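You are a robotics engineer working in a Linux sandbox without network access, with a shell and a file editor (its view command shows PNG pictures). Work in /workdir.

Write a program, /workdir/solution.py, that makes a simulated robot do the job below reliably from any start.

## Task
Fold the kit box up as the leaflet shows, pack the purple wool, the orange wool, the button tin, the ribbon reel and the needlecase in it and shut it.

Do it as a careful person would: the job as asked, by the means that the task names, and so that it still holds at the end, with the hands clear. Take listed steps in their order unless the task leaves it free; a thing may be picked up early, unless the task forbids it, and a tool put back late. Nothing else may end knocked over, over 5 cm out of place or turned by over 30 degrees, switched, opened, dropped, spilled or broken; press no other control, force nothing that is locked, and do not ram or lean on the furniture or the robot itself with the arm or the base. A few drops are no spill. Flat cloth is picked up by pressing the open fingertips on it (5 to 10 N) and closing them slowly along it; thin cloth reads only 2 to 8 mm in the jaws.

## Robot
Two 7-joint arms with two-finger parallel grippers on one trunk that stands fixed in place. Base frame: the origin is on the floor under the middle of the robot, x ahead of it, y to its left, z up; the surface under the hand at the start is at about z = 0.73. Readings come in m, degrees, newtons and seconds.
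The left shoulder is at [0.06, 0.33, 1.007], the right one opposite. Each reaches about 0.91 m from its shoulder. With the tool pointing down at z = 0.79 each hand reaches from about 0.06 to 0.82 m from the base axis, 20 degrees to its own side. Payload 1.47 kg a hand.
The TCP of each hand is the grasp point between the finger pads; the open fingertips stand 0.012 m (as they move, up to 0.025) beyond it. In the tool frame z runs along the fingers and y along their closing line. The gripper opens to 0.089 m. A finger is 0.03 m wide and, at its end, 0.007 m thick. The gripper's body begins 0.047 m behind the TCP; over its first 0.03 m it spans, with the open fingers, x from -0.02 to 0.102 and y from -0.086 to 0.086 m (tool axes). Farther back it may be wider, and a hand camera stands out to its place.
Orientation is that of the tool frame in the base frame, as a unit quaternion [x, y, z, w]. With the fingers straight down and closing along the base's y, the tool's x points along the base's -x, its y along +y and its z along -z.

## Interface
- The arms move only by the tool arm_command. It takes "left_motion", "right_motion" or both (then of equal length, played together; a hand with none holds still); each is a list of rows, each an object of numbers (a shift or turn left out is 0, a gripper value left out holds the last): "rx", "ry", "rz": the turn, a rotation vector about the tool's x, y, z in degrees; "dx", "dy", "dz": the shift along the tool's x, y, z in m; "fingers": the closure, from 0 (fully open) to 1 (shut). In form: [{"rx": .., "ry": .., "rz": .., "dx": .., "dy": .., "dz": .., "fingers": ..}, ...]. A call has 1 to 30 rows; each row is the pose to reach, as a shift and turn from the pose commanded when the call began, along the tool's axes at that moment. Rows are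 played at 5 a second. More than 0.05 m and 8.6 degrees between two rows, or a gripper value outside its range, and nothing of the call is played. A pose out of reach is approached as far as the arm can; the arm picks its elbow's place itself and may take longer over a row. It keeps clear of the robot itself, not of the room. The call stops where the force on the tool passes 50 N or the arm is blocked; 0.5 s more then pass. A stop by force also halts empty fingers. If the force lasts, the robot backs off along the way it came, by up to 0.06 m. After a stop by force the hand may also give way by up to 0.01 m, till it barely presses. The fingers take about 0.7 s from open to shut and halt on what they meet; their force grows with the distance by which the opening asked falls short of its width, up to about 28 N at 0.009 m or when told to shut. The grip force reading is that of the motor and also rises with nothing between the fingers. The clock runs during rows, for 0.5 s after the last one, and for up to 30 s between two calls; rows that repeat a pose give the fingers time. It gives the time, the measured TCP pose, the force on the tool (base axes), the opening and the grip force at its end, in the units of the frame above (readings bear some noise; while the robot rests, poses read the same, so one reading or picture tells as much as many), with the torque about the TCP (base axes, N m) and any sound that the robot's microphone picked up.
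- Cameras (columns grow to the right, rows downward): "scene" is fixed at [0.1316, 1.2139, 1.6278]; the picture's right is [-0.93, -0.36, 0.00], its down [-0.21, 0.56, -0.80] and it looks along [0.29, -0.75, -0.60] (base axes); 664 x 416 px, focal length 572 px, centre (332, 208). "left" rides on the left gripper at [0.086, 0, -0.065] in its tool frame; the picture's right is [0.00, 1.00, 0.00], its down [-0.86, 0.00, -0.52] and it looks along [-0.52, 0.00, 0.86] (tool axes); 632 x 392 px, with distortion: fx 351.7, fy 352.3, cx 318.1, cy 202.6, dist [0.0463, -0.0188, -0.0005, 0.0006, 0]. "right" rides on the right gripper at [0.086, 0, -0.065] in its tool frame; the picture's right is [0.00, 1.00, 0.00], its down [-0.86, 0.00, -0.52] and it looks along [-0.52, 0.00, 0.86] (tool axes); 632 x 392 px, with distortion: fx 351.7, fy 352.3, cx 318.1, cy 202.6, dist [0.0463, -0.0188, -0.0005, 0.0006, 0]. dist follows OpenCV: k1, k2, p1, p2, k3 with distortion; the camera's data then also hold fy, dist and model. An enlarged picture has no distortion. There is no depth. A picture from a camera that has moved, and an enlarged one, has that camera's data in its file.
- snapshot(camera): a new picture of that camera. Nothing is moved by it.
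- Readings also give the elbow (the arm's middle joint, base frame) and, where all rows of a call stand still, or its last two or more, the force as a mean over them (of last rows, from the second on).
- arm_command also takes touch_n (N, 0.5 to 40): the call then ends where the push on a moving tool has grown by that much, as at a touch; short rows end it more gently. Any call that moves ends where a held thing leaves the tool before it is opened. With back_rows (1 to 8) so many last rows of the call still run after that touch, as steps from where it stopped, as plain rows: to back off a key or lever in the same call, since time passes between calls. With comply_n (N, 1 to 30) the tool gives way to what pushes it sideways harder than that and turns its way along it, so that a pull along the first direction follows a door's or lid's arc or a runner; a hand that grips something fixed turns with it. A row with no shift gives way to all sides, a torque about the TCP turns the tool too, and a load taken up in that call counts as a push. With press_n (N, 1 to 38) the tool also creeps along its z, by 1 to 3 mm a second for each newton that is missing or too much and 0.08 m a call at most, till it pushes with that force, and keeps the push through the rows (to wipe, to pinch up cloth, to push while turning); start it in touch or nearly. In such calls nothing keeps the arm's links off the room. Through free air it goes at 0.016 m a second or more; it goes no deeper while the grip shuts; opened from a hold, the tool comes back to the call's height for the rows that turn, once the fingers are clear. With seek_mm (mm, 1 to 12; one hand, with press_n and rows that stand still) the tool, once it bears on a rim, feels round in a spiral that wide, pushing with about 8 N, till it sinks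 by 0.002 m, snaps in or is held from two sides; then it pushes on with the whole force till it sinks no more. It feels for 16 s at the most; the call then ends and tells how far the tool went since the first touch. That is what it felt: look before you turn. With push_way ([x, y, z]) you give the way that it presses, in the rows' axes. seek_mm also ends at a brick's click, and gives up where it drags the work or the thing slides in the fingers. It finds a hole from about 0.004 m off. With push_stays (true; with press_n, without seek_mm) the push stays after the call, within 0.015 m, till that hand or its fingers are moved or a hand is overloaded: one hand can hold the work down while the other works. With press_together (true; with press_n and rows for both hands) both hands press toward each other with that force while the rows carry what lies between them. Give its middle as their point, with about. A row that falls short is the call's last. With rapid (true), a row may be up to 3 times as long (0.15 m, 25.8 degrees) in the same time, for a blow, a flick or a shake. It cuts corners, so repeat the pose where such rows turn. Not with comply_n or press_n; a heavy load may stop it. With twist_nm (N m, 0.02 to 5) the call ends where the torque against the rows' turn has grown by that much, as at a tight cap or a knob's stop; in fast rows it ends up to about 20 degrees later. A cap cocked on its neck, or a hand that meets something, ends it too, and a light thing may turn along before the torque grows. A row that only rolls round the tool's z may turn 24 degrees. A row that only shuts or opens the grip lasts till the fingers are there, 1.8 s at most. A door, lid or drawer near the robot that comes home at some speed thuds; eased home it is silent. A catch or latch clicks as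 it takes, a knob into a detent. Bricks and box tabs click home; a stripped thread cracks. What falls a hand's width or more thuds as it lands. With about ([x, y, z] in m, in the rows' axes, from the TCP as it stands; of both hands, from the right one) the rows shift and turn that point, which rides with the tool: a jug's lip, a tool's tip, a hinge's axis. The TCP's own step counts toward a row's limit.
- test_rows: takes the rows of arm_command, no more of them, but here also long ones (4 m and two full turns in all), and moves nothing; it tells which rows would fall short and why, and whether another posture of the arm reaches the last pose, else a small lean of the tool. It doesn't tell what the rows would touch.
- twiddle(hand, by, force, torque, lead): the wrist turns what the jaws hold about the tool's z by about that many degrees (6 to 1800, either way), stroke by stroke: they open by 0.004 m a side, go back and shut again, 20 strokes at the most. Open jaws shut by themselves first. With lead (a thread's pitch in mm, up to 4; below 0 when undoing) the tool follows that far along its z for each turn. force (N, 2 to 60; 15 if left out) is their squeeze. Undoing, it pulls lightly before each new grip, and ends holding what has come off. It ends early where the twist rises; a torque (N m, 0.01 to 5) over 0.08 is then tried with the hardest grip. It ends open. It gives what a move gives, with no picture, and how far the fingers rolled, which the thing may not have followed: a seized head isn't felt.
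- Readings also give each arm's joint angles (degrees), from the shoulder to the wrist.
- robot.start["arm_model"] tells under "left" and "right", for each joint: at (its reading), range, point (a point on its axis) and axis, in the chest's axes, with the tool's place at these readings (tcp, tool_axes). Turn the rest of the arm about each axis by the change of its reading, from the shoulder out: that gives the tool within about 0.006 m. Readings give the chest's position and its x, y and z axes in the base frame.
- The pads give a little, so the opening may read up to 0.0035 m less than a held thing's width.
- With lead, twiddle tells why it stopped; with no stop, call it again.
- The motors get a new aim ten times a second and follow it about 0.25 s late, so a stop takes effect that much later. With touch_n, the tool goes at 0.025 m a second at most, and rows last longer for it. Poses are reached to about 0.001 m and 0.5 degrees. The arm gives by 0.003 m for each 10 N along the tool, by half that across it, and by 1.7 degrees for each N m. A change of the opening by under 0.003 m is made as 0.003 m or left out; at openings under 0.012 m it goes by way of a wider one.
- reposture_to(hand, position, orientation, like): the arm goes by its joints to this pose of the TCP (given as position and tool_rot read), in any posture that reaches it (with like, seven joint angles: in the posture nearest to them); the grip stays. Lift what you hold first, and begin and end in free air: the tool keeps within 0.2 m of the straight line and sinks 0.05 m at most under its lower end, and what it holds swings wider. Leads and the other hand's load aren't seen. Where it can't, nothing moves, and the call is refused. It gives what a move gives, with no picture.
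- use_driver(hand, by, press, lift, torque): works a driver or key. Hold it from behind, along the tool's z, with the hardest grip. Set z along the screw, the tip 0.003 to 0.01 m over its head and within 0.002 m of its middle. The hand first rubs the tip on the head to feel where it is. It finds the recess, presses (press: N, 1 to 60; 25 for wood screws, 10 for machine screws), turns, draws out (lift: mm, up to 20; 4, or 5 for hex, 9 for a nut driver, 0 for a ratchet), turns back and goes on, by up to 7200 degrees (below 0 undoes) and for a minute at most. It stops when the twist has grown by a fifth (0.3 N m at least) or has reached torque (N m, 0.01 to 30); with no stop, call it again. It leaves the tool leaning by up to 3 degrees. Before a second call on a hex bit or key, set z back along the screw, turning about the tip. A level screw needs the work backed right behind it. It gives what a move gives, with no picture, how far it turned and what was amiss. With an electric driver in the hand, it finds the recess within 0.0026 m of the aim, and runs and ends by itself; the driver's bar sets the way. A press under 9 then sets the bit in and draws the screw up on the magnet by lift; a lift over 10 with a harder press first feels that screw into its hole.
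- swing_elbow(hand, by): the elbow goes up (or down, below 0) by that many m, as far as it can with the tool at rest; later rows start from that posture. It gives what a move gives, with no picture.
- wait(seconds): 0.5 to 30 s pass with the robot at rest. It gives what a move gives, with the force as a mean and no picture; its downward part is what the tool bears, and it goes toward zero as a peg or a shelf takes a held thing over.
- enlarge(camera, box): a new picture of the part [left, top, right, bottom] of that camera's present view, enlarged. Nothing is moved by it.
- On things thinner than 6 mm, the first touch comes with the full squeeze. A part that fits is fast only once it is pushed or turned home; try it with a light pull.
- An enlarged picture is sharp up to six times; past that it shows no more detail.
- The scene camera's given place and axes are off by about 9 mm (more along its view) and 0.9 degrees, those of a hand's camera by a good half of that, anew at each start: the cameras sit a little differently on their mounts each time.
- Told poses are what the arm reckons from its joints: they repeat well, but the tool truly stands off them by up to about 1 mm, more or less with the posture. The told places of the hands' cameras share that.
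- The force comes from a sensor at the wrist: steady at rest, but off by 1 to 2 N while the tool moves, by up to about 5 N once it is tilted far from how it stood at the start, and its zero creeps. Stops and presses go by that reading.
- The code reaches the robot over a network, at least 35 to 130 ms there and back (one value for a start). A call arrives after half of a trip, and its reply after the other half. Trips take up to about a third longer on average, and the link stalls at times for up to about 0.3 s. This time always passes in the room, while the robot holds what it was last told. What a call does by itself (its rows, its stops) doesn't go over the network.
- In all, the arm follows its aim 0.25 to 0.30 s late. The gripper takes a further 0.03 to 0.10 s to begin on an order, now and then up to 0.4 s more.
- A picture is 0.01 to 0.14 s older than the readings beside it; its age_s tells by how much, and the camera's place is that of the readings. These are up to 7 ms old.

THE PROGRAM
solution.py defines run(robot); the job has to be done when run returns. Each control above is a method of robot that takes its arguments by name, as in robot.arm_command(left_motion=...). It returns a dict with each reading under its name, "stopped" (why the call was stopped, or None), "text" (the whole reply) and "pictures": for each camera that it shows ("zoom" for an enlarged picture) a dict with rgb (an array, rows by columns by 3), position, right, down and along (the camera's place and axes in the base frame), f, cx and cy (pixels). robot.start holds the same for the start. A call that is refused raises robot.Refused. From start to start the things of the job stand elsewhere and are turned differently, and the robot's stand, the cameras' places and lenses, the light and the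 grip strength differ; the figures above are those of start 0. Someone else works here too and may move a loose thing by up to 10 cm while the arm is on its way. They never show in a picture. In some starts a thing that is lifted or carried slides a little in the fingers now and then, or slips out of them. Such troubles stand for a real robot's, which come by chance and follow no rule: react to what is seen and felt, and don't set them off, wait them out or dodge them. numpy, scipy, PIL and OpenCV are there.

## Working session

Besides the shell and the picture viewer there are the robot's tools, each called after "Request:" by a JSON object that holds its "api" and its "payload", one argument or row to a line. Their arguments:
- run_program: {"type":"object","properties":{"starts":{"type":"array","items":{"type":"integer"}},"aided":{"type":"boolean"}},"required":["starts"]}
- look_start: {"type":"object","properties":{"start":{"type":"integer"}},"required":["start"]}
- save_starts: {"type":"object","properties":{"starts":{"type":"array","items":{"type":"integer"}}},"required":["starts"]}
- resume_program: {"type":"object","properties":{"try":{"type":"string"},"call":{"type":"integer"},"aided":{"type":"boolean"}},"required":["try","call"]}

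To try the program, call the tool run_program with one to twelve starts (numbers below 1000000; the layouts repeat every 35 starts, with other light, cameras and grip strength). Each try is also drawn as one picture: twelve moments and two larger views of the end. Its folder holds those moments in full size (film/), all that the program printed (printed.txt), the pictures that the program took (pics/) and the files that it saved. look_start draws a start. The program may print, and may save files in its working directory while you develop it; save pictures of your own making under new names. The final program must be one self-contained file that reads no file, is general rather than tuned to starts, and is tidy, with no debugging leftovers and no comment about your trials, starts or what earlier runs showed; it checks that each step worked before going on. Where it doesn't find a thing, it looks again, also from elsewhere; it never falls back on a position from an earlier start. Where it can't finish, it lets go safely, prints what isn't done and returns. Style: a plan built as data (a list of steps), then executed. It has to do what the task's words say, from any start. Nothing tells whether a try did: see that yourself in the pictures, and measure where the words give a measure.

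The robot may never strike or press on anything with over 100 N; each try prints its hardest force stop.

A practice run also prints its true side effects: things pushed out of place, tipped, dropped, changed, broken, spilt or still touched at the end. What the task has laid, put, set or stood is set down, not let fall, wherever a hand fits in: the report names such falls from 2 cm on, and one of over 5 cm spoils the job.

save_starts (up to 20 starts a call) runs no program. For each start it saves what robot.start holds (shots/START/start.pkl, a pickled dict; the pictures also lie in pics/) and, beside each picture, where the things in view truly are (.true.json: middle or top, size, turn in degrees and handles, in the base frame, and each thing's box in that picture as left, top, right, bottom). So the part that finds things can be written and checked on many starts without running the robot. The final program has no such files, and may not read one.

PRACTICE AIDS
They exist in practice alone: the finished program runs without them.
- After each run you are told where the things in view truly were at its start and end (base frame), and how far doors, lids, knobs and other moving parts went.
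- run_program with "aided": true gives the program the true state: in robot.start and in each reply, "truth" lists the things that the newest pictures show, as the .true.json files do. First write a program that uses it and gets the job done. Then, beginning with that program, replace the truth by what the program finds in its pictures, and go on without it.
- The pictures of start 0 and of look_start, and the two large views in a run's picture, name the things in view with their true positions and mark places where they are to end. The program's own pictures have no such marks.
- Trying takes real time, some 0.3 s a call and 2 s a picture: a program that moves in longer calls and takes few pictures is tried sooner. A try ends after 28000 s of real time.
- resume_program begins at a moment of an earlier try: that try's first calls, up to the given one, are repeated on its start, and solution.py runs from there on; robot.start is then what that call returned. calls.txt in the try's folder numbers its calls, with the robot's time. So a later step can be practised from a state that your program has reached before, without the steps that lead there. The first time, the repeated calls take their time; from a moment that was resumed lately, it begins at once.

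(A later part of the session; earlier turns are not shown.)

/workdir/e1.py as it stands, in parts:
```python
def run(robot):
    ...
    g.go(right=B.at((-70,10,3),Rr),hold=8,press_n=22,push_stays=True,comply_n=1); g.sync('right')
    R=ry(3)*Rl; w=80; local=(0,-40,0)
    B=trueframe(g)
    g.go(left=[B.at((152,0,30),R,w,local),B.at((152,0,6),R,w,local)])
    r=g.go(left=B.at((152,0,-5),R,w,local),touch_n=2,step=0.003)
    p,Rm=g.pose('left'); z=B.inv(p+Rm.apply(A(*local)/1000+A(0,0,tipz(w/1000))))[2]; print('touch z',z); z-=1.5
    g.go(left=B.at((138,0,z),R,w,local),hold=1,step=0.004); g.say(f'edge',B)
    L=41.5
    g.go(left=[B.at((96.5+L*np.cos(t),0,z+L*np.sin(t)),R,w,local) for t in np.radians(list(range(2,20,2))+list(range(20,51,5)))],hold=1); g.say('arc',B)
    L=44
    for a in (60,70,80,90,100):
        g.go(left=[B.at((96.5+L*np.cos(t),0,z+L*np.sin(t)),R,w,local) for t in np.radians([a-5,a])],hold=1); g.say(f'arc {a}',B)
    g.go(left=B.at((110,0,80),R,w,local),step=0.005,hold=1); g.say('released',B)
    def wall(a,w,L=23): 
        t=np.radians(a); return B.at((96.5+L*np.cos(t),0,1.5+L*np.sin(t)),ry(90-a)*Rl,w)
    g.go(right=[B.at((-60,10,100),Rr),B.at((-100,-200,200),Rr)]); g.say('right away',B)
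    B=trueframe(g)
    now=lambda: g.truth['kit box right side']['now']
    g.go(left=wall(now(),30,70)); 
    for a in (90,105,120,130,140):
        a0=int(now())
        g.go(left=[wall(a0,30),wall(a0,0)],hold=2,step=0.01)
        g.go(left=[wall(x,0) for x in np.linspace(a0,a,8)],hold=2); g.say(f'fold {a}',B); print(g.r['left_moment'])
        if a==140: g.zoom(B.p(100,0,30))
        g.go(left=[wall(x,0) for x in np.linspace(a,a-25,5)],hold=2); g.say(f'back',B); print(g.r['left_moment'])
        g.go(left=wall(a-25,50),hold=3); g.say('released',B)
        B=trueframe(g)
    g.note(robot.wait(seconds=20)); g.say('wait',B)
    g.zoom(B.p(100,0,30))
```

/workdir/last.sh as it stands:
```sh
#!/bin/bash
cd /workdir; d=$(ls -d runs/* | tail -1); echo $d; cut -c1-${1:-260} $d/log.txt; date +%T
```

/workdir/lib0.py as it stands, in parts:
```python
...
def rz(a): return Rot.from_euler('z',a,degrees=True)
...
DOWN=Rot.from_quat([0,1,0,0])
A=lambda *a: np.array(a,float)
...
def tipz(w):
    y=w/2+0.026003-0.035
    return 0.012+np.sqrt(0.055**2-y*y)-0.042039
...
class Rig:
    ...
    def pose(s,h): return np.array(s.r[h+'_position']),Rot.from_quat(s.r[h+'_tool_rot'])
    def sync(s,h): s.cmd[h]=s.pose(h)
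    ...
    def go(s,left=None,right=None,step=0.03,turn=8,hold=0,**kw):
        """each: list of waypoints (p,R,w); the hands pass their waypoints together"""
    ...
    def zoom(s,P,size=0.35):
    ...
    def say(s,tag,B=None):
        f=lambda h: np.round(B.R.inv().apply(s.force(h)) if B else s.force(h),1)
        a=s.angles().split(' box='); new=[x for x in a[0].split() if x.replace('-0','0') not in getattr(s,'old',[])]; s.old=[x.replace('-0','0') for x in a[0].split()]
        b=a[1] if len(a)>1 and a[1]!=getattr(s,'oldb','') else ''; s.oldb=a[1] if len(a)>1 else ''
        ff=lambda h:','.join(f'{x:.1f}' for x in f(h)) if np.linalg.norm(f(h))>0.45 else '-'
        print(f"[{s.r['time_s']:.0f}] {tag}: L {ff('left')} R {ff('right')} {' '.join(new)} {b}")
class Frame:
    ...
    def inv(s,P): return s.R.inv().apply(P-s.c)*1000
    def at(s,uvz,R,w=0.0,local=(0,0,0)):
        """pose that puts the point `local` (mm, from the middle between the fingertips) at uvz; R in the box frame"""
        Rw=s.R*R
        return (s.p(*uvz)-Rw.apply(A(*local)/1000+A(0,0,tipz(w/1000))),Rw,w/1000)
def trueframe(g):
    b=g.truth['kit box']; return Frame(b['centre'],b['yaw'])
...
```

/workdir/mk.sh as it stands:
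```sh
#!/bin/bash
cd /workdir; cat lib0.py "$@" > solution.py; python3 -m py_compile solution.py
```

Request:
{"api": "run_program", "payload": {
  "starts": [8],
  "aided": true
}}

```text
start 8: the program crashed; ended at 27 s after 15 calls; force stops 0; side effects: none; picture: runs/018_start8/film.png
truly, at the start (base frame, m): kit box middle [0.447, 0.132, 0.731], turned 24.0 degrees; purple wool middle [0.614, -0.101, 0.739], turned 137.0 degrees; kit box inside top [0.446, 0.134, 0.733], turned 24.0 degrees; orange wool middle [0.764, -0.165, 0.739], turned -13.0 degrees; button tin middle [0.55, -0.238, 0.739], turned 137.0 degrees; ribbon reel middle [0.687, -0.264, 0.738], turned 145.0 degrees; needlecase middle [0.83, -0.079, 0.738], turned 155.0 degrees; kit box front wall middle [0.488, 0.039, 0.731], turned to -0.0 degrees (shut 90.0, open 0.0); kit box wall top middle [0.499, 0.014, 0.731], turned to -0.0 degrees (shut 90.0, open 0.0); kit box left side middle [0.336, 0.083, 0.731], turned to 0.0 degrees (shut 90.0, open 0.0); kit box back wall middle [0.406, 0.225, 0.731], turned to -0.0 degrees (shut 90.0, open 0.0); kit box right side middle [0.558, 0.181, 0.731], turned to 0.0 degrees (shut 90.0, open 0.0); kit box inner wall middle [0.51, -0.011, 0.731], turned to -0.0 degrees (shut 90.0, open 0.0); kit box left front ear middle [0.377, -0.01, 0.731], turned to -0.0 degrees (shut 90.0, open 0.0); kit box right front ear middle [0.599, 0.087, 0.731], turned to -0.0 degrees (shut 90.0, open 0.0); kit box left back ear middle [0.296, 0.176, 0.731], turned to 0.0 degrees (shut 90.0, open 0.0)
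truly, at the end (base frame, m): kit box middle [0.446, 0.132, 0.731], turned 24.0 degrees; purple wool middle [0.614, -0.101, 0.739], turned 137.0 degrees; kit box inside top [0.445, 0.134, 0.733], turned 24.0 degrees; orange wool middle [0.764, -0.165, 0.739], turned -13.0 degrees; button tin middle [0.55, -0.238, 0.739], turned 137.0 degrees; ribbon reel middle [0.687, -0.264, 0.738], turned 145.0 degrees; needlecase middle [0.83, -0.079, 0.738], turned 155.0 degrees; kit box left side middle [0.335, 0.083, 0.732], turned to 0.1 degrees (shut 90.0, open 0.0); kit box right side middle [0.556, 0.181, 0.739], turned to 17.6 degrees (shut 90.0, open 0.0); kit box left back ear middle [0.295, 0.176, 0.732], turned to 0.1 degrees (shut 90.0, open 0.0); kit box back wall middle [0.405, 0.225, 0.732], turned to 0.0 degrees (shut 90.0, open 0.0); kit box right back ear middle [0.515, 0.273, 0.739], turned to 0.0 degrees (shut 90.0, open 0.0); kit box right front ear middle [0.597, 0.087, 0.739], turned to -0.0 degrees (shut 90.0, open 0.0); kit box left front ear middle [0.377, -0.01, 0.732], turned to 0.0 degrees (shut 90.0, open 0.0); kit box front wall middle [0.487, 0.04, 0.732], turned to 0.0 degrees (shut 90.0, open 0.0); kit box wall top middle [0.498, 0.014, 0.732], turned to -0.0 degrees (shut 90.0, open 0.0)
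truly, parts that move: kit box front wall turns from 90 (shut) to 0 (open) degrees: -0 at the start, -0 to -0 on the way, 0 at the end; kit box wall top turns from 90 (shut) to 0 (open) degrees: -0 at the start, -0 to -0 on the way, -0 at the end; kit box left side turns from 90 (shut) to 0 (open) degrees: 0 at the start, 0 to 0.1 on the way, 0.1 at the end; kit box back wall turns from 90 (shut) to 0 (open) degrees: -0 at the start, -0 to 0.1 on the way, 0 at the end; kit box right side turns from 90 (shut) to 0 (open) degrees: 0 at the start, 0 to 44.2 on the way, 17.6 at the end; kit box inner wall turns from 90 (shut) to 0 (open) degrees: -0 at the start, -0 to -0 on the way, -0 at the end; kit box left front ear turns from 90 (shut) to 0 (open) degrees: -0 at the start, -0 to -0 on the way, 0 at the end; kit box right front ear turns from 90 (shut) to 0 (open) degrees: -0 at the start, -0 to -0 on the way, -0 at the end
Traceback (most recent call last):
  File "solution.py", line 130, in run
    g.go(right=[B.at((-60,10,100),Rr),B.at((-100,-200,200),Rr)]); g.say('right away',B)
    ~~~~^^^^^^^^^^^^^^^^^^^^^^^^^^^^^^^^^^^^^^^^^^^^^^^^^^^^^^^^
  File "solution.py", line 68, in go
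    return s.rows(out,**kw)
           ~~~~~~^^^^^^^^^^
  File "solution.py", line 49, in rows
    if e>0.02 or "out of reach" in r["text"] or "short" in r["text"]: print('SHORT',h,round(e,4),[l for l in r['text'].split('\n') if 'short' in l or 'reach' in l]); raise RuntimeError('short')
                                                                                                                                                                      ^^^^^^^^^^^^^^^^^^^^^^^^^^^
RuntimeError: short
```

```bash
cd /workdir; ./last.sh 400; tail -3 $(ls -d runs/* | tail -1)/printed.txt; python3 mont.py -1 3 500
```

```text
runs/018_start8
touch z 0.42124183335190424
[13] edge: L 8.8,-0.5,-0.1 R 0.3,-1.0,22.9 BW=0 FW=0 LBE=0 LFE=0 LS=0 RBE=0 RFE=-0 RS=1 WT=-0 [0.447, 0.133, 0.731] 24.0 tilt 0
[17] arc: L 7.9,0.1,1.8 R -1.1,-1.5,23.2 RS=44 [0.446, 0.133, 0.731] 24.0 tilt 0
[18] arc 60: L - R -1.0,-1.3,23.2 RS=18 
[20] arc 70: L - R -0.9,-1.1,23.2  
[21] arc 80: L - R -1.1,-1.2,23.1  
[22] arc 90: L 6.0,-0.6,-1.0 R -3.5,-1.9,23.6  
[24] arc 100: L 11.6,-0.5,0.0 R -6.1,-3.2,22.4  
[26] released: L - R -1.7,-1.1,21.3  
SHORT right 0.2557 ['right hand out of reach, approached as far as the arm can: row 3 (row 3: the arm would meet the other arm; short by 0.009 m and 0.0 degrees)']
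10:51:46
    if e>0.02 or "out of reach" in r["text"] or "short" in r["text"]: print('SHORT',h,round(e,4),[l for l in r['text'].split('\n') if 'short' in l or 'reach' in l]); raise RuntimeError('short')
                                                                                                                                                                      ^^^^^^^^^^^^^^^^^^^^^^^^^^^
RuntimeError: short
/workdir/runs/018_start8 0
```

```bash
cd /workdir; python3 - <<'EOF'
s=open('e1.py').read()
i=s.index("    g.go(left=[B.at((96.5+L*np.cos(t),0,z+L*np.sin(t))")
j=s.index("    def wall(")
s=s[:i]+'''    g.go(left=[B.at((96.5+(L-t)*np.cos(t),0,z+(L-t)*np.sin(t)),R,w,local) for t in np.radians(list(range(2,20,2))+list(range(20,76,5)))],hold=1); g.say('arc',B)
    g.go(left=B.at((160,0,55),R,w,local),step=0.008,hold=1); g.say('released',B)
'''+s[j:]
s=s.replace("g.go(right=[B.at((-60,10,100),Rr),B.at((-100,-200,200),Rr)])","g.go(right=[B.at((-80,0,40),Rr),B.at((-150,-200,150),Rr)])")
s=s.replace("g.go(left=wall(now(),30,70)); ","g.go(left=wall(max(45,now()),30,70)); ").replace("a0=int(now())","a0=max(45,now())").replace("(90,105,120,130,140)","(90,105,120,135,145)").replace("a==140","a==145")
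open('e1.py','w').write(s)
EOF
./mk.sh e1.py
```

```text
(no output)
```

Request:
{"api": "run_program", "payload": {
  "starts": [8],
  "aided": true
}}

```text
start 8: the program ran to its end; ended at 101 s after 34 calls; force stops 0; side effects: kit box right side is still touched; picture: runs/019_start8/film.png
truly, at the start (base frame, m): kit box middle [0.447, 0.132, 0.731], turned 24.0 degrees; purple wool middle [0.614, -0.101, 0.739], turned 137.0 degrees; kit box inside top [0.446, 0.134, 0.733], turned 24.0 degrees; orange wool middle [0.764, -0.165, 0.739], turned -13.0 degrees; button tin middle [0.55, -0.238, 0.739], turned 137.0 degrees; ribbon reel middle [0.687, -0.264, 0.738], turned 145.0 degrees; needlecase middle [0.83, -0.079, 0.738], turned 155.0 degrees; kit box front wall middle [0.488, 0.039, 0.731], turned to -0.0 degrees (shut 90.0, open 0.0); kit box wall top middle [0.499, 0.014, 0.731], turned to -0.0 degrees (shut 90.0, open 0.0); kit box left side middle [0.336, 0.083, 0.731], turned to 0.0 degrees (shut 90.0, open 0.0); kit box back wall middle [0.406, 0.225, 0.731], turned to -0.0 degrees (shut 90.0, open 0.0); kit box right side middle [0.558, 0.181, 0.731], turned to 0.0 degrees (shut 90.0, open 0.0); kit box inner wall middle [0.51, -0.011, 0.731], turned to -0.0 degrees (shut 90.0, open 0.0); kit box left front ear middle [0.377, -0.01, 0.731], turned to -0.0 degrees (shut 90.0, open 0.0); kit box right front ear middle [0.599, 0.087, 0.731], turned to -0.0 degrees (shut 90.0, open 0.0); kit box left back ear middle [0.296, 0.176, 0.731], turned to 0.0 degrees (shut 90.0, open 0.0)
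truly, at the end (base frame, m): kit box middle [0.404, 0.125, 0.731], turned 20.0 degrees; purple wool middle [0.614, -0.101, 0.739], turned 137.0 degrees; kit box inside top [0.404, 0.126, 0.733], turned 20.0 degrees; orange wool middle [0.764, -0.165, 0.739], turned -13.0 degrees; button tin middle [0.55, -0.238, 0.739], turned 137.0 degrees; ribbon reel middle [0.687, -0.264, 0.738], turned 145.0 degrees; needlecase middle [0.83, -0.079, 0.738], turned 155.0 degrees; kit box right side middle [0.498, 0.159, 0.756], turned to 82.0 degrees (shut 90.0, open 0.0); kit box right front ear middle [0.534, 0.063, 0.756], turned to -0.8 degrees (shut 90.0, open 0.0); kit box right back ear middle [0.464, 0.254, 0.756], turned to -0.9 degrees (shut 90.0, open 0.0); kit box front wall middle [0.439, 0.029, 0.732], turned to 0.1 degrees (shut 90.0, open 0.0); kit box back wall middle [0.369, 0.22, 0.731], turned to -0.0 degrees (shut 90.0, open 0.0); kit box wall top middle [0.449, 0.003, 0.732], turned to 0.0 degrees (shut 90.0, open 0.0); kit box inner wall middle [0.458, -0.022, 0.732], turned to 0.0 degrees (shut 90.0, open 0.0); kit box left front ear middle [0.326, -0.013, 0.732], turned to 0.2 degrees (shut 90.0, open 0.0); kit box left side middle [0.291, 0.083, 0.732], turned to 0.5 degrees (shut 90.0, open 0.0)
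truly, parts that move: kit box front wall turns from 90 (shut) to 0 (open) degrees: -0 at the start, -0 to 0.2 on the way, 0.1 at the end; kit box wall top turns from 90 (shut) to 0 (open) degrees: -0 at the start, -0 to -0 on the way, 0 at the end; kit box left side turns from 90 (shut) to 0 (open) degrees: 0 at the start, 0 to 0.5 on the way, 0.5 at the end; kit box back wall turns from 90 (shut) to 0 (open) degrees: -0 at the start, -0.1 to 0.2 on the way, -0 at the end; kit box right side turns from 90 (shut) to 0 (open) degrees: 0 at the start, 0 to 141.7 on the way, 82 at the end; kit box inner wall turns from 90 (shut) to 0 (open) degrees: -0 at the start, -0 to -0 on the way, 0 at the end; kit box left front ear turns from 90 (shut) to 0 (open) degrees: -0 at the start, -0 to 0.2 on the way, 0.2 at the end; kit box right front ear turns from 90 (shut) to 0 (open) degrees: -0 at the start, -8.5 to -0 on the way, -0.8 at the end
```

```bash
cd /workdir; ./last.sh 400; tail -1 $(ls -d runs/* | tail -1)/printed.txt; python3 mont.py -1 3 500
```

```text
runs/019_start8
touch z 0.42124183335190424
[13] edge: L 8.8,-0.5,-0.1 R 0.3,-1.0,22.9 BW=0 FW=0 LBE=0 LFE=0 LS=0 RBE=0 RFE=-0 RS=1 WT=-0 [0.447, 0.133, 0.731] 24.0 tilt 0
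[18] arc: L 8.1,1.9,7.7 R -1.1,-1.3,23.2 RS=65 [0.446, 0.133, 0.731] 24.0 tilt 0
[20] released: L - R -1.2,-1.2,23.1 RS=30 
[23] right away: L - R - IW=-0 RLW=-0 [0.445, 0.13, 0.731] 24.0 tilt 0
[31] fold 90: L 0.9,0.1,4.7 R - RS=90 [0.446, 0.13, 0.731] 24.0 tilt 0
[0.07, 0.21, 0.0]
[33] back: L -0.9,0.6,4.5 R - RS=64 [0.444, 0.131, 0.731] 24.0 tilt 0
[-0.08, 0.11, 0.01]
[36] released: L - R - RS=45 [0.439, 0.129, 0.732] 24.0 tilt 0
[42] fold 105: L -0.1,0.0,2.1 R - RS=104 [0.439, 0.128, 0.732] 24.0 tilt 0
[-0.08, 0.12, -0.06]
[45] back: L -0.1,0.5,2.4 R - RS=80 [0.439, 0.13, 0.732] 24.0 tilt 0
[-0.03, 0.06, -0.06]
[47] released: L - R - RS=53 [0.432, 0.127, 0.732] 23.0 tilt 0
[54] fold 120: L -0.2,0.1,1.7 R - LS=0 RS=120 [0.432, 0.128, 0.732] 23.0 tilt 0
[-0.12, 0.13, -0.03]
[56] back: L -0.2,0.6,2.0 R - RLW=0 RS=95 [0.432, 0.128, 0.731] 23.0 tilt 0
[-0.03, 0.08, -0.07]
[58] released: L - R - RS=62 [0.421, 0.125, 0.732] 22.0 tilt 0
[65] fold 135: L 0.1,-0.0,1.8 R - LS=0 RS=134 [0.421, 0.126, 0.732] 22.0 tilt 0
[-0.17, 0.12, -0.02]
[67] back: L -0.7,-0.6,2.8 R - RS=110 
[0.15, 0.17, 0.05]
[69] released: L - R - RLW=0 RS=70 [0.411, 0.124, 0.732] 21.0 tilt 0
[76] fold 145: L 1.1,1.2,5.2 R - LS=0 RBE=-8 RFE=-8 RS=142 [0.411, 0.126, 0.732] 21.0 tilt 0
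[-0.32, 0.54, -0.08]
[78] back: L -0.5,-0.5,3.3 R - RBE=-1 RFE=-1 RS=120 [0.411, 0.126, 0.731] 21.0 tilt 0
[0.07, 0.09, -0.06]
[80] released: L - R - RS=82 [0.404, 0.125, 0.732] 20.0 tilt 0
[101] wait: L - R -  [0.404, 0.125, 0.731] 20.0 tilt 0
10:54:25
/workdir/runs/019_start8 2
```

```bash
cd /workdir; cat >> lib0.py <<'EOF'
def tool(yaw,lu=0,lv=0):
    """tool pointing down, its top leaning by lu degrees toward +u and lv toward +v"""
    return Rot.from_rotvec([-lv,lu,0],degrees=True)*rz(yaw)*DOWN
def low(R,w=0):
    d=R.inv().apply([0,0,-1.]); sg=lambda x: 0 if abs(x)<1e-6 else np.sign(x)
    return (15*sg(d[0]),(w/2+6)*sg(d[1]),0)
def tip(g,B,h,local=(0,0,0)):
    p,Rm=g.pose(h); return B.inv(p+Rm.apply(A(*local)/1000+A(0,0,tipz(g.w[h]))))
def hold(g,B,h,uv,R,n=25,z=3):
    lo=low(R)
    g.go(**{h:[B.at((*uv,70),R,0,lo),B.at((*uv,z+7),R,0,lo)]})
    g.go(**{h:B.at((*uv,z),R,0,lo)},step=0.002)
    lo=g.go(**{h:g.cmd[h]+(0,)},hold=8,press_n=n,push_stays=True,comply_n=1,push_way=[float(x) for x in g.cmd[h][1].inv().apply([0,0,-1.])]); g.sync(h)
def rise(g,h,dz=0.07):
    p,R=g.cmd[h]; g.go(**{h:(p+A(0,0,dz),R,g.w[h])})
def feel(g,B,h,uv,R,w,local):
    g.go(**{h:B.at((*uv,6),R,w,local)})
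    g.go(**{h:B.at((*uv,-5),R,w,local)},touch_n=2,step=0.003)
    return tip(g,B,h,local)[2]
def shift(g,h,B,C,R,uv=(0,30)):
    g.go(**{h:[B.at((*uv,60),R,85),B.at((*uv,9),R,85)]})
    g.go(**{h:B.at((*uv,-1),R,85)},step=0.002); g.say('press')
    n=int(max(np.linalg.norm(C.c-B.c)/0.012,abs(C.yaw-B.yaw)/4))+1
    g.go(**{h:[Frame(B.c+(C.c-B.c)*t,B.yaw+(C.yaw-B.yaw)*t).at((*uv,-1),R,85) for t in np.linspace(0,1,n+1)[1:]]},hold=1); g.say('moved')
    rise(g,h); g.say('up')
EOF
cat > e1.py <<'EOF'
def side(g,s,h,yaw):
    B=trueframe(g)
    R=tool(yaw,-6*s); local=(-15,0,0); v=15*s
    g.go(**{h:B.at((s*152,v,40),R,0,local)})
    z=feel(g,B,h,(s*152,v),R,0,local)-1.0
    g.go(**{h:B.at((s*138,v,z),R,0,local)},hold=1,step=0.004); g.say(f'edge',B)
    def arc(a):
        L=np.interp(a,[0,110,150],[41.5,41.5,45]); t=np.radians(a); o=np.interp(a,[0,30,90,180],[1.5-z,1.5-z,0.5,1.5])
        return B.at((s*(96.5+L*np.cos(t)+o*np.sin(t)),v,1.5+L*np.sin(t)-o*np.cos(t)),tool(yaw,-6*s*np.interp(a,[60,100],[1,0])),0,local)
    for seg in (list(range(2,20,2))+list(range(20,51,5)),(55,60,65,70),(75,80,85,90),(95,100,105,110),(120,130),(140,150),(155,160),(165,170),(175,178)):
        g.go(**{h:[arc(a) for a in seg]},hold=1); g.say(f'arc {seg[-1]}',B)
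    g.zoom(B.p(0,0,30),0.45)
    g.go(**{h:[B.at((s*70,v,45),tool(yaw),0,local),B.at((s*105,v,70),tool(yaw),0,local),B.at((s*140,v,80),tool(yaw),0,local)]},hold=2,step=0.015); g.say('released',B)
def run(robot):
    g=Rig(robot); B=trueframe(g)
    C=Frame((0.43,0.15),0)
    shift(g,'left',B,C,tool(0),(0,30))
    B=trueframe(g)
    g.go(left=[B.at((120,30,120),tool(y)) for y in (60,120,180)])
    hold(g,B,'right',(-60,-45),tool(0,-15,-15)); g.say('hold',B)
    side(g,1,'left',180)
    rise(g,'right'); g.go(right=B.at((-150,-30,100),tool(0)))
    hold(g,B,'left',(55,45),tool(180,15,15)); g.say('hold',B)
    side(g,-1,'right',0)
    g.zoom(B.p(0,0,30),0.45)
EOF
./mk.sh e1.py
```

```text
(no output)
```

Request:
{"api": "run_program", "payload": {
  "starts": [8],
  "aided": true
}}

```text
start 8: the program ran to its end; ended at 74 s after 44 calls; force stops 0; side effects: kit box is still touched; picture: runs/020_start8/film.png
truly, at the start (base frame, m): kit box middle [0.447, 0.132, 0.731], turned 24.0 degrees; purple wool middle [0.614, -0.101, 0.739], turned 137.0 degrees; kit box inside top [0.446, 0.134, 0.733], turned 24.0 degrees; orange wool middle [0.764, -0.165, 0.739], turned -13.0 degrees; button tin middle [0.55, -0.238, 0.739], turned 137.0 degrees; ribbon reel middle [0.687, -0.264, 0.738], turned 145.0 degrees; needlecase middle [0.83, -0.079, 0.738], turned 155.0 degrees; kit box front wall middle [0.488, 0.039, 0.731], turned to -0.0 degrees (shut 90.0, open 0.0); kit box wall top middle [0.499, 0.014, 0.731], turned to -0.0 degrees (shut 90.0, open 0.0); kit box left side middle [0.336, 0.083, 0.731], turned to 0.0 degrees (shut 90.0, open 0.0); kit box back wall middle [0.406, 0.225, 0.731], turned to -0.0 degrees (shut 90.0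, open 0.0); kit box right side middle [0.558, 0.181, 0.731], turned to 0.0 degrees (shut 90.0, open 0.0); kit box inner wall middle [0.51, -0.011, 0.731], turned to -0.0 degrees (shut 90.0, open 0.0); kit box left front ear middle [0.377, -0.01, 0.731], turned to -0.0 degrees (shut 90.0, open 0.0); kit box right front ear middle [0.599, 0.087, 0.731], turned to -0.0 degrees (shut 90.0, open 0.0); kit box left back ear middle [0.296, 0.176, 0.731], turned to 0.0 degrees (shut 90.0, open 0.0)
truly, at the end (base frame, m): kit box middle [0.444, 0.135, 0.731], turned 23.0 degrees; purple wool middle [0.614, -0.101, 0.739], turned 137.0 degrees; kit box inside top [0.443, 0.136, 0.733], turned 23.0 degrees; button tin middle [0.55, -0.238, 0.739], turned 137.0 degrees; ribbon reel middle [0.687, -0.264, 0.738], turned 145.0 degrees; needlecase middle [0.83, -0.079, 0.738], turned 155.0 degrees; kit box back wall middle [0.404, 0.228, 0.731], turned to 0.1 degrees (shut 90.0, open 0.0); kit box right side middle [0.555, 0.182, 0.732], turned to 0.1 degrees (shut 90.0, open 0.0); kit box right back ear middle [0.515, 0.275, 0.732], turned to 0.1 degrees (shut 90.0, open 0.0); kit box left side middle [0.333, 0.087, 0.732], turned to 0.0 degrees (shut 90.0, open 0.0); kit box left front ear middle [0.373, -0.007, 0.732], turned to 0.0 degrees (shut 90.0, open 0.0); kit box left back ear middle [0.293, 0.179, 0.732], turned to 0.1 degrees (shut 90.0, open 0.0); kit box front wall middle [0.484, 0.042, 0.732], turned to 0.0 degrees (shut 90.0, open 0.0); kit box lid middle [0.366, 0.316, 0.732], turned to -0.1 degrees (shut 90.0, open 0.0); kit box right lid wing middle [0.467, 0.362, 0.732], turned to 0.0 degrees (shut 90.0, open 0.0); kit box right front ear middle [0.596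, 0.088, 0.732], turned to -0.0 degrees (shut 90.0, open 0.0)
truly, parts that move: kit box front wall turns from 90 (shut) to 0 (open) degrees: -0 at the start, -0 to -0 on the way, 0 at the end; kit box wall top turns from 90 (shut) to 0 (open) degrees: -0 at the start, -0 to -0 on the way, -0 at the end; kit box left side turns from 90 (shut) to 0 (open) degrees: 0 at the start, 0 to 0 on the way, 0 at the end; kit box back wall turns from 90 (shut) to 0 (open) degrees: -0 at the start, -0 to 0.1 on the way, 0.1 at the end; kit box right side turns from 90 (shut) to 0 (open) degrees: 0 at the start, 0 to 0.8 on the way, 0.1 at the end; kit box inner wall turns from 90 (shut) to 0 (open) degrees: -0 at the start, -0 to -0 on the way, -0 at the end; kit box left front ear turns from 90 (shut) to 0 (open) degrees: -0 at the start, -0 to -0 on the way, 0 at the end; kit box right front ear turns from 90 (shut) to 0 (open) degrees: -0 at the start, -0 to -0 on the way, -0 at the end
```

```bash
cd /workdir; ./last.sh 400; tail -1 $(ls -d runs/* | tail -1)/printed.txt; python3 mont.py -1 3 500
```

```text
runs/020_start8
[5] press: L -2.0,0.0,7.5 R - BW=0 FW=-0 LBE=0 LFE=-0 LS=0 L=-0 RBE=0 RS=0 WT=-0 [0.447, 0.132, 0.731] 24.0 tilt 0
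STOP stopped in row 4 (left hand): the held thing left the tool; the commanded pose is now the measured one
[6] moved: L 0.2,-0.9,1.9 R - RFE=0 [0.444, 0.136, 0.731] 23.0 tilt 0
[8] up: L - R -  [0.444, 0.136, 0.732] 23.0 tilt 0
[20] hold: L - R -1.3,-1.9,20.4 IW=-0 LFE=0 [0.445, 0.137, 0.731] 23.0 tilt 0
[26] edge: L 9.1,0.7,0.0 R -0.3,-0.5,25.0 RFE=0 RS=1 [0.444, 0.137, 0.731] 23.0 tilt 0
[30] arc 50: L - R -0.7,-0.2,25.0 RS=0 [0.443, 0.137, 0.731] 23.0 tilt 0
[31] arc 70: L - R -0.7,-0.3,24.9  
[33] arc 90: L - R -0.7,-0.4,25.1  
[34] arc 110: L - R -0.5,-0.2,24.9  
[36] arc 130: L - R -0.7,-0.4,25.0  
[37] arc 150: L - R -0.5,-0.3,25.0  
[38] arc 160: L - R -0.6,-0.4,25.0  
[39] arc 170: L - R -0.7,-0.4,25.1  
[40] arc 178: L - R -0.7,-0.2,25.0  
[43] released: L - R -0.6,-0.2,25.0  
[52] hold: L -3.1,1.1,21.1 R - L=-0 RLW=0 [0.443, 0.134, 0.731] 23.0 tilt 0
[56] edge: L -0.2,-0.6,23.8 R -13.3,-6.5,11.3 LBE=0 
[60] arc 50: L 0.2,1.0,24.7 R -  [0.444, 0.135, 0.731] 23.0 tilt 0
[62] arc 70: L 0.3,1.0,24.6 R -  
[64] arc 90: L 0.3,1.0,24.7 R -  
[65] arc 110: L 0.3,1.1,24.6 R - WT=-0 
[66] arc 130: L 0.3,1.1,24.6 R -  
[68] arc 150: L 0.3,1.0,24.6 R -  
[69] arc 160: L 0.3,1.0,24.6 R -  
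[70] arc 170: L 0.3,1.0,24.5 R - IW=-0 
[71] arc 178: L 0.3,1.1,24.5 R -  
[74] released: L 0.3,1.1,24.6 R - L=-0 RLW=0 
11:00:13
/workdir/runs/020_start8 3
```

```bash
cd /workdir; ls; cat lib0.py; cat e1.py; cat mk.sh last.sh mont.py
```

```text
__pycache__
e1.py
geo.py
last.sh
lib0.py
mk.sh
mont.py
pics
rect.py
runs
shots
solution.py
start0
import numpy as np, cv2, json, time
from scipy.spatial.transform import Rotation as Rot, Slerp
np.set_printoptions(precision=4,suppress=True,linewidth=200)
def rz(a): return Rot.from_euler('z',a,degrees=True)
def rx(a): return Rot.from_euler('x',a,degrees=True)
def ry(a): return Rot.from_euler('y',a,degrees=True)
DOWN=Rot.from_quat([0,1,0,0])
A=lambda *a: np.array(a,float)
WIDE=0.0889
def tipz(w):
    y=w/2+0.026003-0.035
    return 0.012+np.sqrt(0.055**2-y*y)-0.042039
HANDS=('left','right')
class Rig:
    def __init__(s,robot):
        s.robot=robot; s.r=robot.start; s.cmd={}; s.w={}
        s.truth={}
        s.note(robot.start)
        for h in HANDS:
            s.sync(h); s.w[h]=s.r[h+'_opening']
    def note(s,r):
        if 'left_position' in r: s.r=r
        s.cur={}
        for t in r.get('truth',[]): s.truth[t['name']]=t; s.cur[t['name']]=t
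        return r
    def pose(s,h): return np.array(s.r[h+'_position']),Rot.from_quat(s.r[h+'_tool_rot'])
    def sync(s,h): s.cmd[h]=s.pose(h)
    def force(s,h): return np.array(s.r.get(h+'_mean force',s.r[h+'_contact_force']))
    def rows(s,paths,**kw):
        n=max(len(p) for p in paths.values())
        paths={h:list(p)+[p[-1]]*(n-len(p)) for h,p in paths.items()}
        for i in range(0,n,30):
            args={}
            for h,p in paths.items():
                p0,R0=s.cmd[h]; rows=[]
                for q,R,w in p[i:i+30]:
                    d=R0.inv().apply(q-p0); a=(R0.inv()*R).as_rotvec(degrees=True)
                    rows.append(dict(dx=float(d[0]),dy=float(d[1]),dz=float(d[2]),rx=float(a[0]),ry=float(a[1]),rz=float(a[2]),fingers=float(np.clip(1-(w+0.0004)/WIDE,0,1)) if w>0 else 1.0))
                args[h+'_motion']=rows
            r=s.note(s.robot.arm_command(**args,**kw))
            for h,p in paths.items():
                q,R,w=p[i:i+30][-1]; s.cmd[h]=(q,R); s.w[h]=w
            if r['stopped']:
                if 'touch_n' not in kw: print('STOP',r['stopped'])
                for h in paths: s.sync(h)
                return r
            for h in paths:
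                e=np.linalg.norm(s.pose(h)[0]-s.cmd[h][0])
                if e>0.02 or "out of reach" in r["text"] or "short" in r["text"]: print('SHORT',h,round(e,4),[l for l in r['text'].split('\n') if 'short' in l or 'reach' in l]); raise RuntimeError('short')
        return r
    def go(s,left=None,right=None,step=0.03,turn=8,hold=0,**kw):
        """each: list of waypoints (p,R,w); the hands pass their waypoints together"""
        W={h:(p if isinstance(p,list) else [p]) for h,p in (('left',left),('right',right)) if p is not None}
        m=max(len(p) for p in W.values())
        W={h:[s.cmd[h]+(s.w[h],)]+p+[p[-1]]*(m-len(p)) for h,p in W.items()}
        out={h:[] for h in W}
        for k in range(m):
            n=1
            for h,p in W.items():
                (a,Ra,wa),(b,Rb,wb)=p[k],p[k+1]
                n=max(n,int(np.ceil(np.linalg.norm(b-a)/step-1e-6)),int(np.ceil((Ra.inv()*Rb).magnitude()*57.296/turn-1e-6)),int(np.ceil(abs(wb-wa)/0.03)))
            for h,p in W.items():
                (a,Ra,wa),(b,Rb,wb)=p[k],p[k+1]
                v=(Ra.inv()*Rb).as_rotvec()
                for i in range(1,n+1):
                    t=i/n; out[h].append((a+(b-a)*t,Ra*Rot.from_rotvec(v*t),wa+(wb-wa)*t))
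        for h in out: out[h]+=[out[h][-1]]*hold
        return s.rows(out,**kw)
    def jump(s,h,pose,like=None):
        kw={} if like is None else {'like':[float(x) for x in like]}
        r=s.note(s.robot.reposture_to(hand=h,position=[float(x) for x in pose[0]],orientation=[float(x) for x in pose[1].as_quat()],**kw))
        s.sync(h)
        return r
    def snap(s,cam='scene',box=None):
        r=s.note(s.robot.snapshot(camera=cam) if box is None else s.robot.enlarge(camera=cam,box=[int(b) for b in box]))
        return r['pictures'][cam if box is None else 'zoom']
    def zoom(s,P,size=0.35):
        c=s.robot.start['pictures'].get('scene') if 'scene' in s.robot.start['pictures'] else None
        if c is None:
            if not hasattr(s,'sc'): s.sc=s.snap('scene')
            c=s.sc
        d=P-c['position']; z=d@c['along']; x=c['cx']+c['f']*(d@c['right'])/z; y=c['cy']+c['f']*(d@c['down'])/z
        w=c['f']*size/z/2; h=w*0.625
        x=np.clip(x,w,664-w); y=np.clip(y,h,416-h)
        return s.snap('scene',[x-w,y-h,x+w,y+h])
    def angles(s):
        short=lambda n: ''.join(w[0] for w in n.split()[2:]).upper()
        b=s.cur.get('kit box')
        return ' '.join(f"{short(n)}={t['now']:.0f}" for n,t in sorted(s.cur.items()) if 'now' in t)+(f" box={b['centre']} {b['yaw']} tilt {b['tilt']}" if b else '')
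    def say(s,tag,B=None):
        f=lambda h: np.round(B.R.inv().apply(s.force(h)) if B else s.force(h),1)
        a=s.angles().split(' box='); new=[x for x in a[0].split() if x.replace('-0','0') not in getattr(s,'old',[])]; s.old=[x.replace('-0','0') for x in a[0].split()]
        b=a[1] if len(a)>1 and a[1]!=getattr(s,'oldb','') else ''; s.oldb=a[1] if len(a)>1 else ''
        ff=lambda h:','.join(f'{x:.1f}' for x in f(h)) if np.linalg.norm(f(h))>0.45 else '-'
        print(f"[{s.r['time_s']:.0f}] {tag}: L {ff('left')} R {ff('right')} {' '.join(new)} {b}")
class Frame:
    def __init__(s,c,yaw): s.c=A(c[0],c[1],0.730); s.yaw=yaw; s.R=rz(yaw)
    def p(s,u,v,z): return s.c+s.R.apply(A(u,v,z)/1000)
    def inv(s,P): return s.R.inv().apply(P-s.c)*1000
    def at(s,uvz,R,w=0.0,local=(0,0,0)):
        """pose that puts the point `local` (mm, from the middle between the fingertips) at uvz; R in the box frame"""
        Rw=s.R*R
        return (s.p(*uvz)-Rw.apply(A(*local)/1000+A(0,0,tipz(w/1000))),Rw,w/1000)
def trueframe(g):
    b=g.truth['kit box']; return Frame(b['centre'],b['yaw'])
import builtins
_log=open('log.txt','w')
def print(*a): builtins.print(*a,file=_log,flush=True)
def tool(yaw,lu=0,lv=0):
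    """tool pointing down, its top leaning by lu degrees toward +u and lv toward +v"""
    return Rot.from_rotvec([-lv,lu,0],degrees=True)*rz(yaw)*DOWN
def low(R,w=0):
    d=R.inv().apply([0,0,-1.]); sg=lambda x: 0 if abs(x)<1e-6 else np.sign(x)
    return (15*sg(d[0]),(w/2+6)*sg(d[1]),0)
def tip(g,B,h,local=(0,0,0)):
    p,Rm=g.pose(h); return B.inv(p+Rm.apply(A(*local)/1000+A(0,0,tipz(g.w[h]))))
def hold(g,B,h,uv,R,n=25,z=3):
    lo=low(R)
    g.go(**{h:[B.at((*uv,70),R,0,lo),B.at((*uv,z+7),R,0,lo)]})
    g.go(**{h:B.at((*uv,z),R,0,lo)},step=0.002)
    lo=g.go(**{h:g.cmd[h]+(0,)},hold=8,press_n=n,push_stays=True,comply_n=1,push_way=[float(x) for x in g.cmd[h][1].inv().apply([0,0,-1.])]); g.sync(h)
def rise(g,h,dz=0.07):
    p,R=g.cmd[h]; g.go(**{h:(p+A(0,0,dz),R,g.w[h])})
def feel(g,B,h,uv,R,w,local):
    g.go(**{h:B.at((*uv,6),R,w,local)})
    g.go(**{h:B.at((*uv,-5),R,w,local)},touch_n=2,step=0.003)
    return tip(g,B,h,local)[2]
def shift(g,h,B,C,R,uv=(0,30)):
    g.go(**{h:[B.at((*uv,60),R,85),B.at((*uv,9),R,85)]})
    g.go(**{h:B.at((*uv,-1),R,85)},step=0.002); g.say('press')
    n=int(max(np.linalg.norm(C.c-B.c)/0.012,abs(C.yaw-B.yaw)/4))+1
    g.go(**{h:[Frame(B.c+(C.c-B.c)*t,B.yaw+(C.yaw-B.yaw)*t).at((*uv,-1),R,85) for t in np.linspace(0,1,n+1)[1:]]},hold=1); g.say('moved')
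    rise(g,h); g.say('up')
def side(g,s,h,yaw):
    B=trueframe(g)
    R=tool(yaw,-6*s); local=(-15,0,0); v=15*s
    g.go(**{h:B.at((s*152,v,40),R,0,local)})
    z=feel(g,B,h,(s*152,v),R,0,local)-1.0
    g.go(**{h:B.at((s*138,v,z),R,0,local)},hold=1,step=0.004); g.say(f'edge',B)
    def arc(a):
        L=np.interp(a,[0,110,150],[41.5,41.5,45]); t=np.radians(a); o=np.interp(a,[0,30,90,180],[1.5-z,1.5-z,0.5,1.5])
        return B.at((s*(96.5+L*np.cos(t)+o*np.sin(t)),v,1.5+L*np.sin(t)-o*np.cos(t)),tool(yaw,-6*s*np.interp(a,[60,100],[1,0])),0,local)
    for seg in (list(range(2,20,2))+list(range(20,51,5)),(55,60,65,70),(75,80,85,90),(95,100,105,110),(120,130),(140,150),(155,160),(165,170),(175,178)):
        g.go(**{h:[arc(a) for a in seg]},hold=1); g.say(f'arc {seg[-1]}',B)
    g.zoom(B.p(0,0,30),0.45)
    g.go(**{h:[B.at((s*70,v,45),tool(yaw),0,local),B.at((s*105,v,70),tool(yaw),0,local),B.at((s*140,v,80),tool(yaw),0,local)]},hold=2,step=0.015); g.say('released',B)
def run(robot):
    g=Rig(robot); B=trueframe(g)
    C=Frame((0.43,0.15),0)
    shift(g,'left',B,C,tool(0),(0,30))
    B=trueframe(g)
    g.go(left=[B.at((120,30,120),tool(y)) for y in (60,120,180)])
    hold(g,B,'right',(-60,-45),tool(0,-15,-15)); g.say('hold',B)
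    side(g,1,'left',180)
    rise(g,'right'); g.go(right=B.at((-150,-30,100),tool(0)))
    hold(g,B,'left',(55,45),tool(180,15,15)); g.say('hold',B)
    side(g,-1,'right',0)
    g.zoom(B.p(0,0,30),0.45)
#!/bin/bash
cd /workdir; cat lib0.py "$@" > solution.py; python3 -m py_compile solution.py
#!/bin/bash
cd /workdir; d=$(ls -d runs/* | tail -1); echo $d; cut -c1-${1:-260} $d/log.txt; date +%T
import sys,cv2,numpy as np,glob,os
# mont.py [run dir or index] cols scale names...   -> pics/m.png
def main(d,cols,w,names,gain=1.0):
    if not names: cv2.imwrite("/workdir/pics/m.png",np.zeros((8,8,3),np.uint8)); return
    ims=[]
    for f in names:
        im=cv2.imread(f); h=int(w*0.625); im=cv2.resize(im,(w,h),interpolation=cv2.INTER_AREA if w<im.shape[1] else cv2.INTER_CUBIC)
        im=np.clip(255*(im/255.)**(1/gain),0,255).astype(np.uint8)
        cv2.putText(im,os.path.basename(f)[:-4],(4,16),0,0.5,(0,255,255),1); ims.append(im)
    while len(ims)%cols: ims.append(ims[0]*0)
    cv2.imwrite('/workdir/pics/m.png',np.vstack([np.hstack(ims[i:i+cols]) for i in range(0,len(ims),cols)]))
if __name__=='__main__':
    a=sys.argv[1]
    runs=sorted(glob.glob('/workdir/runs/*'))
    d=runs[int(a)] if a.startswith('-') else [r for r in runs if os.path.basename(r).startswith(a)][-1]
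    cols=int(sys.argv[2]); w=int(sys.argv[3])
    pats=sys.argv[4:]
    fs=[f for f in sorted(glob.glob(d+'/pics/*.png')) if not os.path.basename(f).startswith('000')]
    if pats and pats[0].startswith('last'): fs=fs[-int(pats[0][4:]):]
    elif pats and ':' in pats[0]:
        i,j=pats[0].split(':'); fs=fs[int(i) if i else None:int(j) if j else None]
    elif pats: fs=[f for p in pats for f in sorted(glob.glob(d+'/'+(p if '/' in p else 'pics/'+p)+'*.png'))]
    print(d,len(fs))
    main(d,cols,w,fs,float(os.environ.get('G',1.2)))
```

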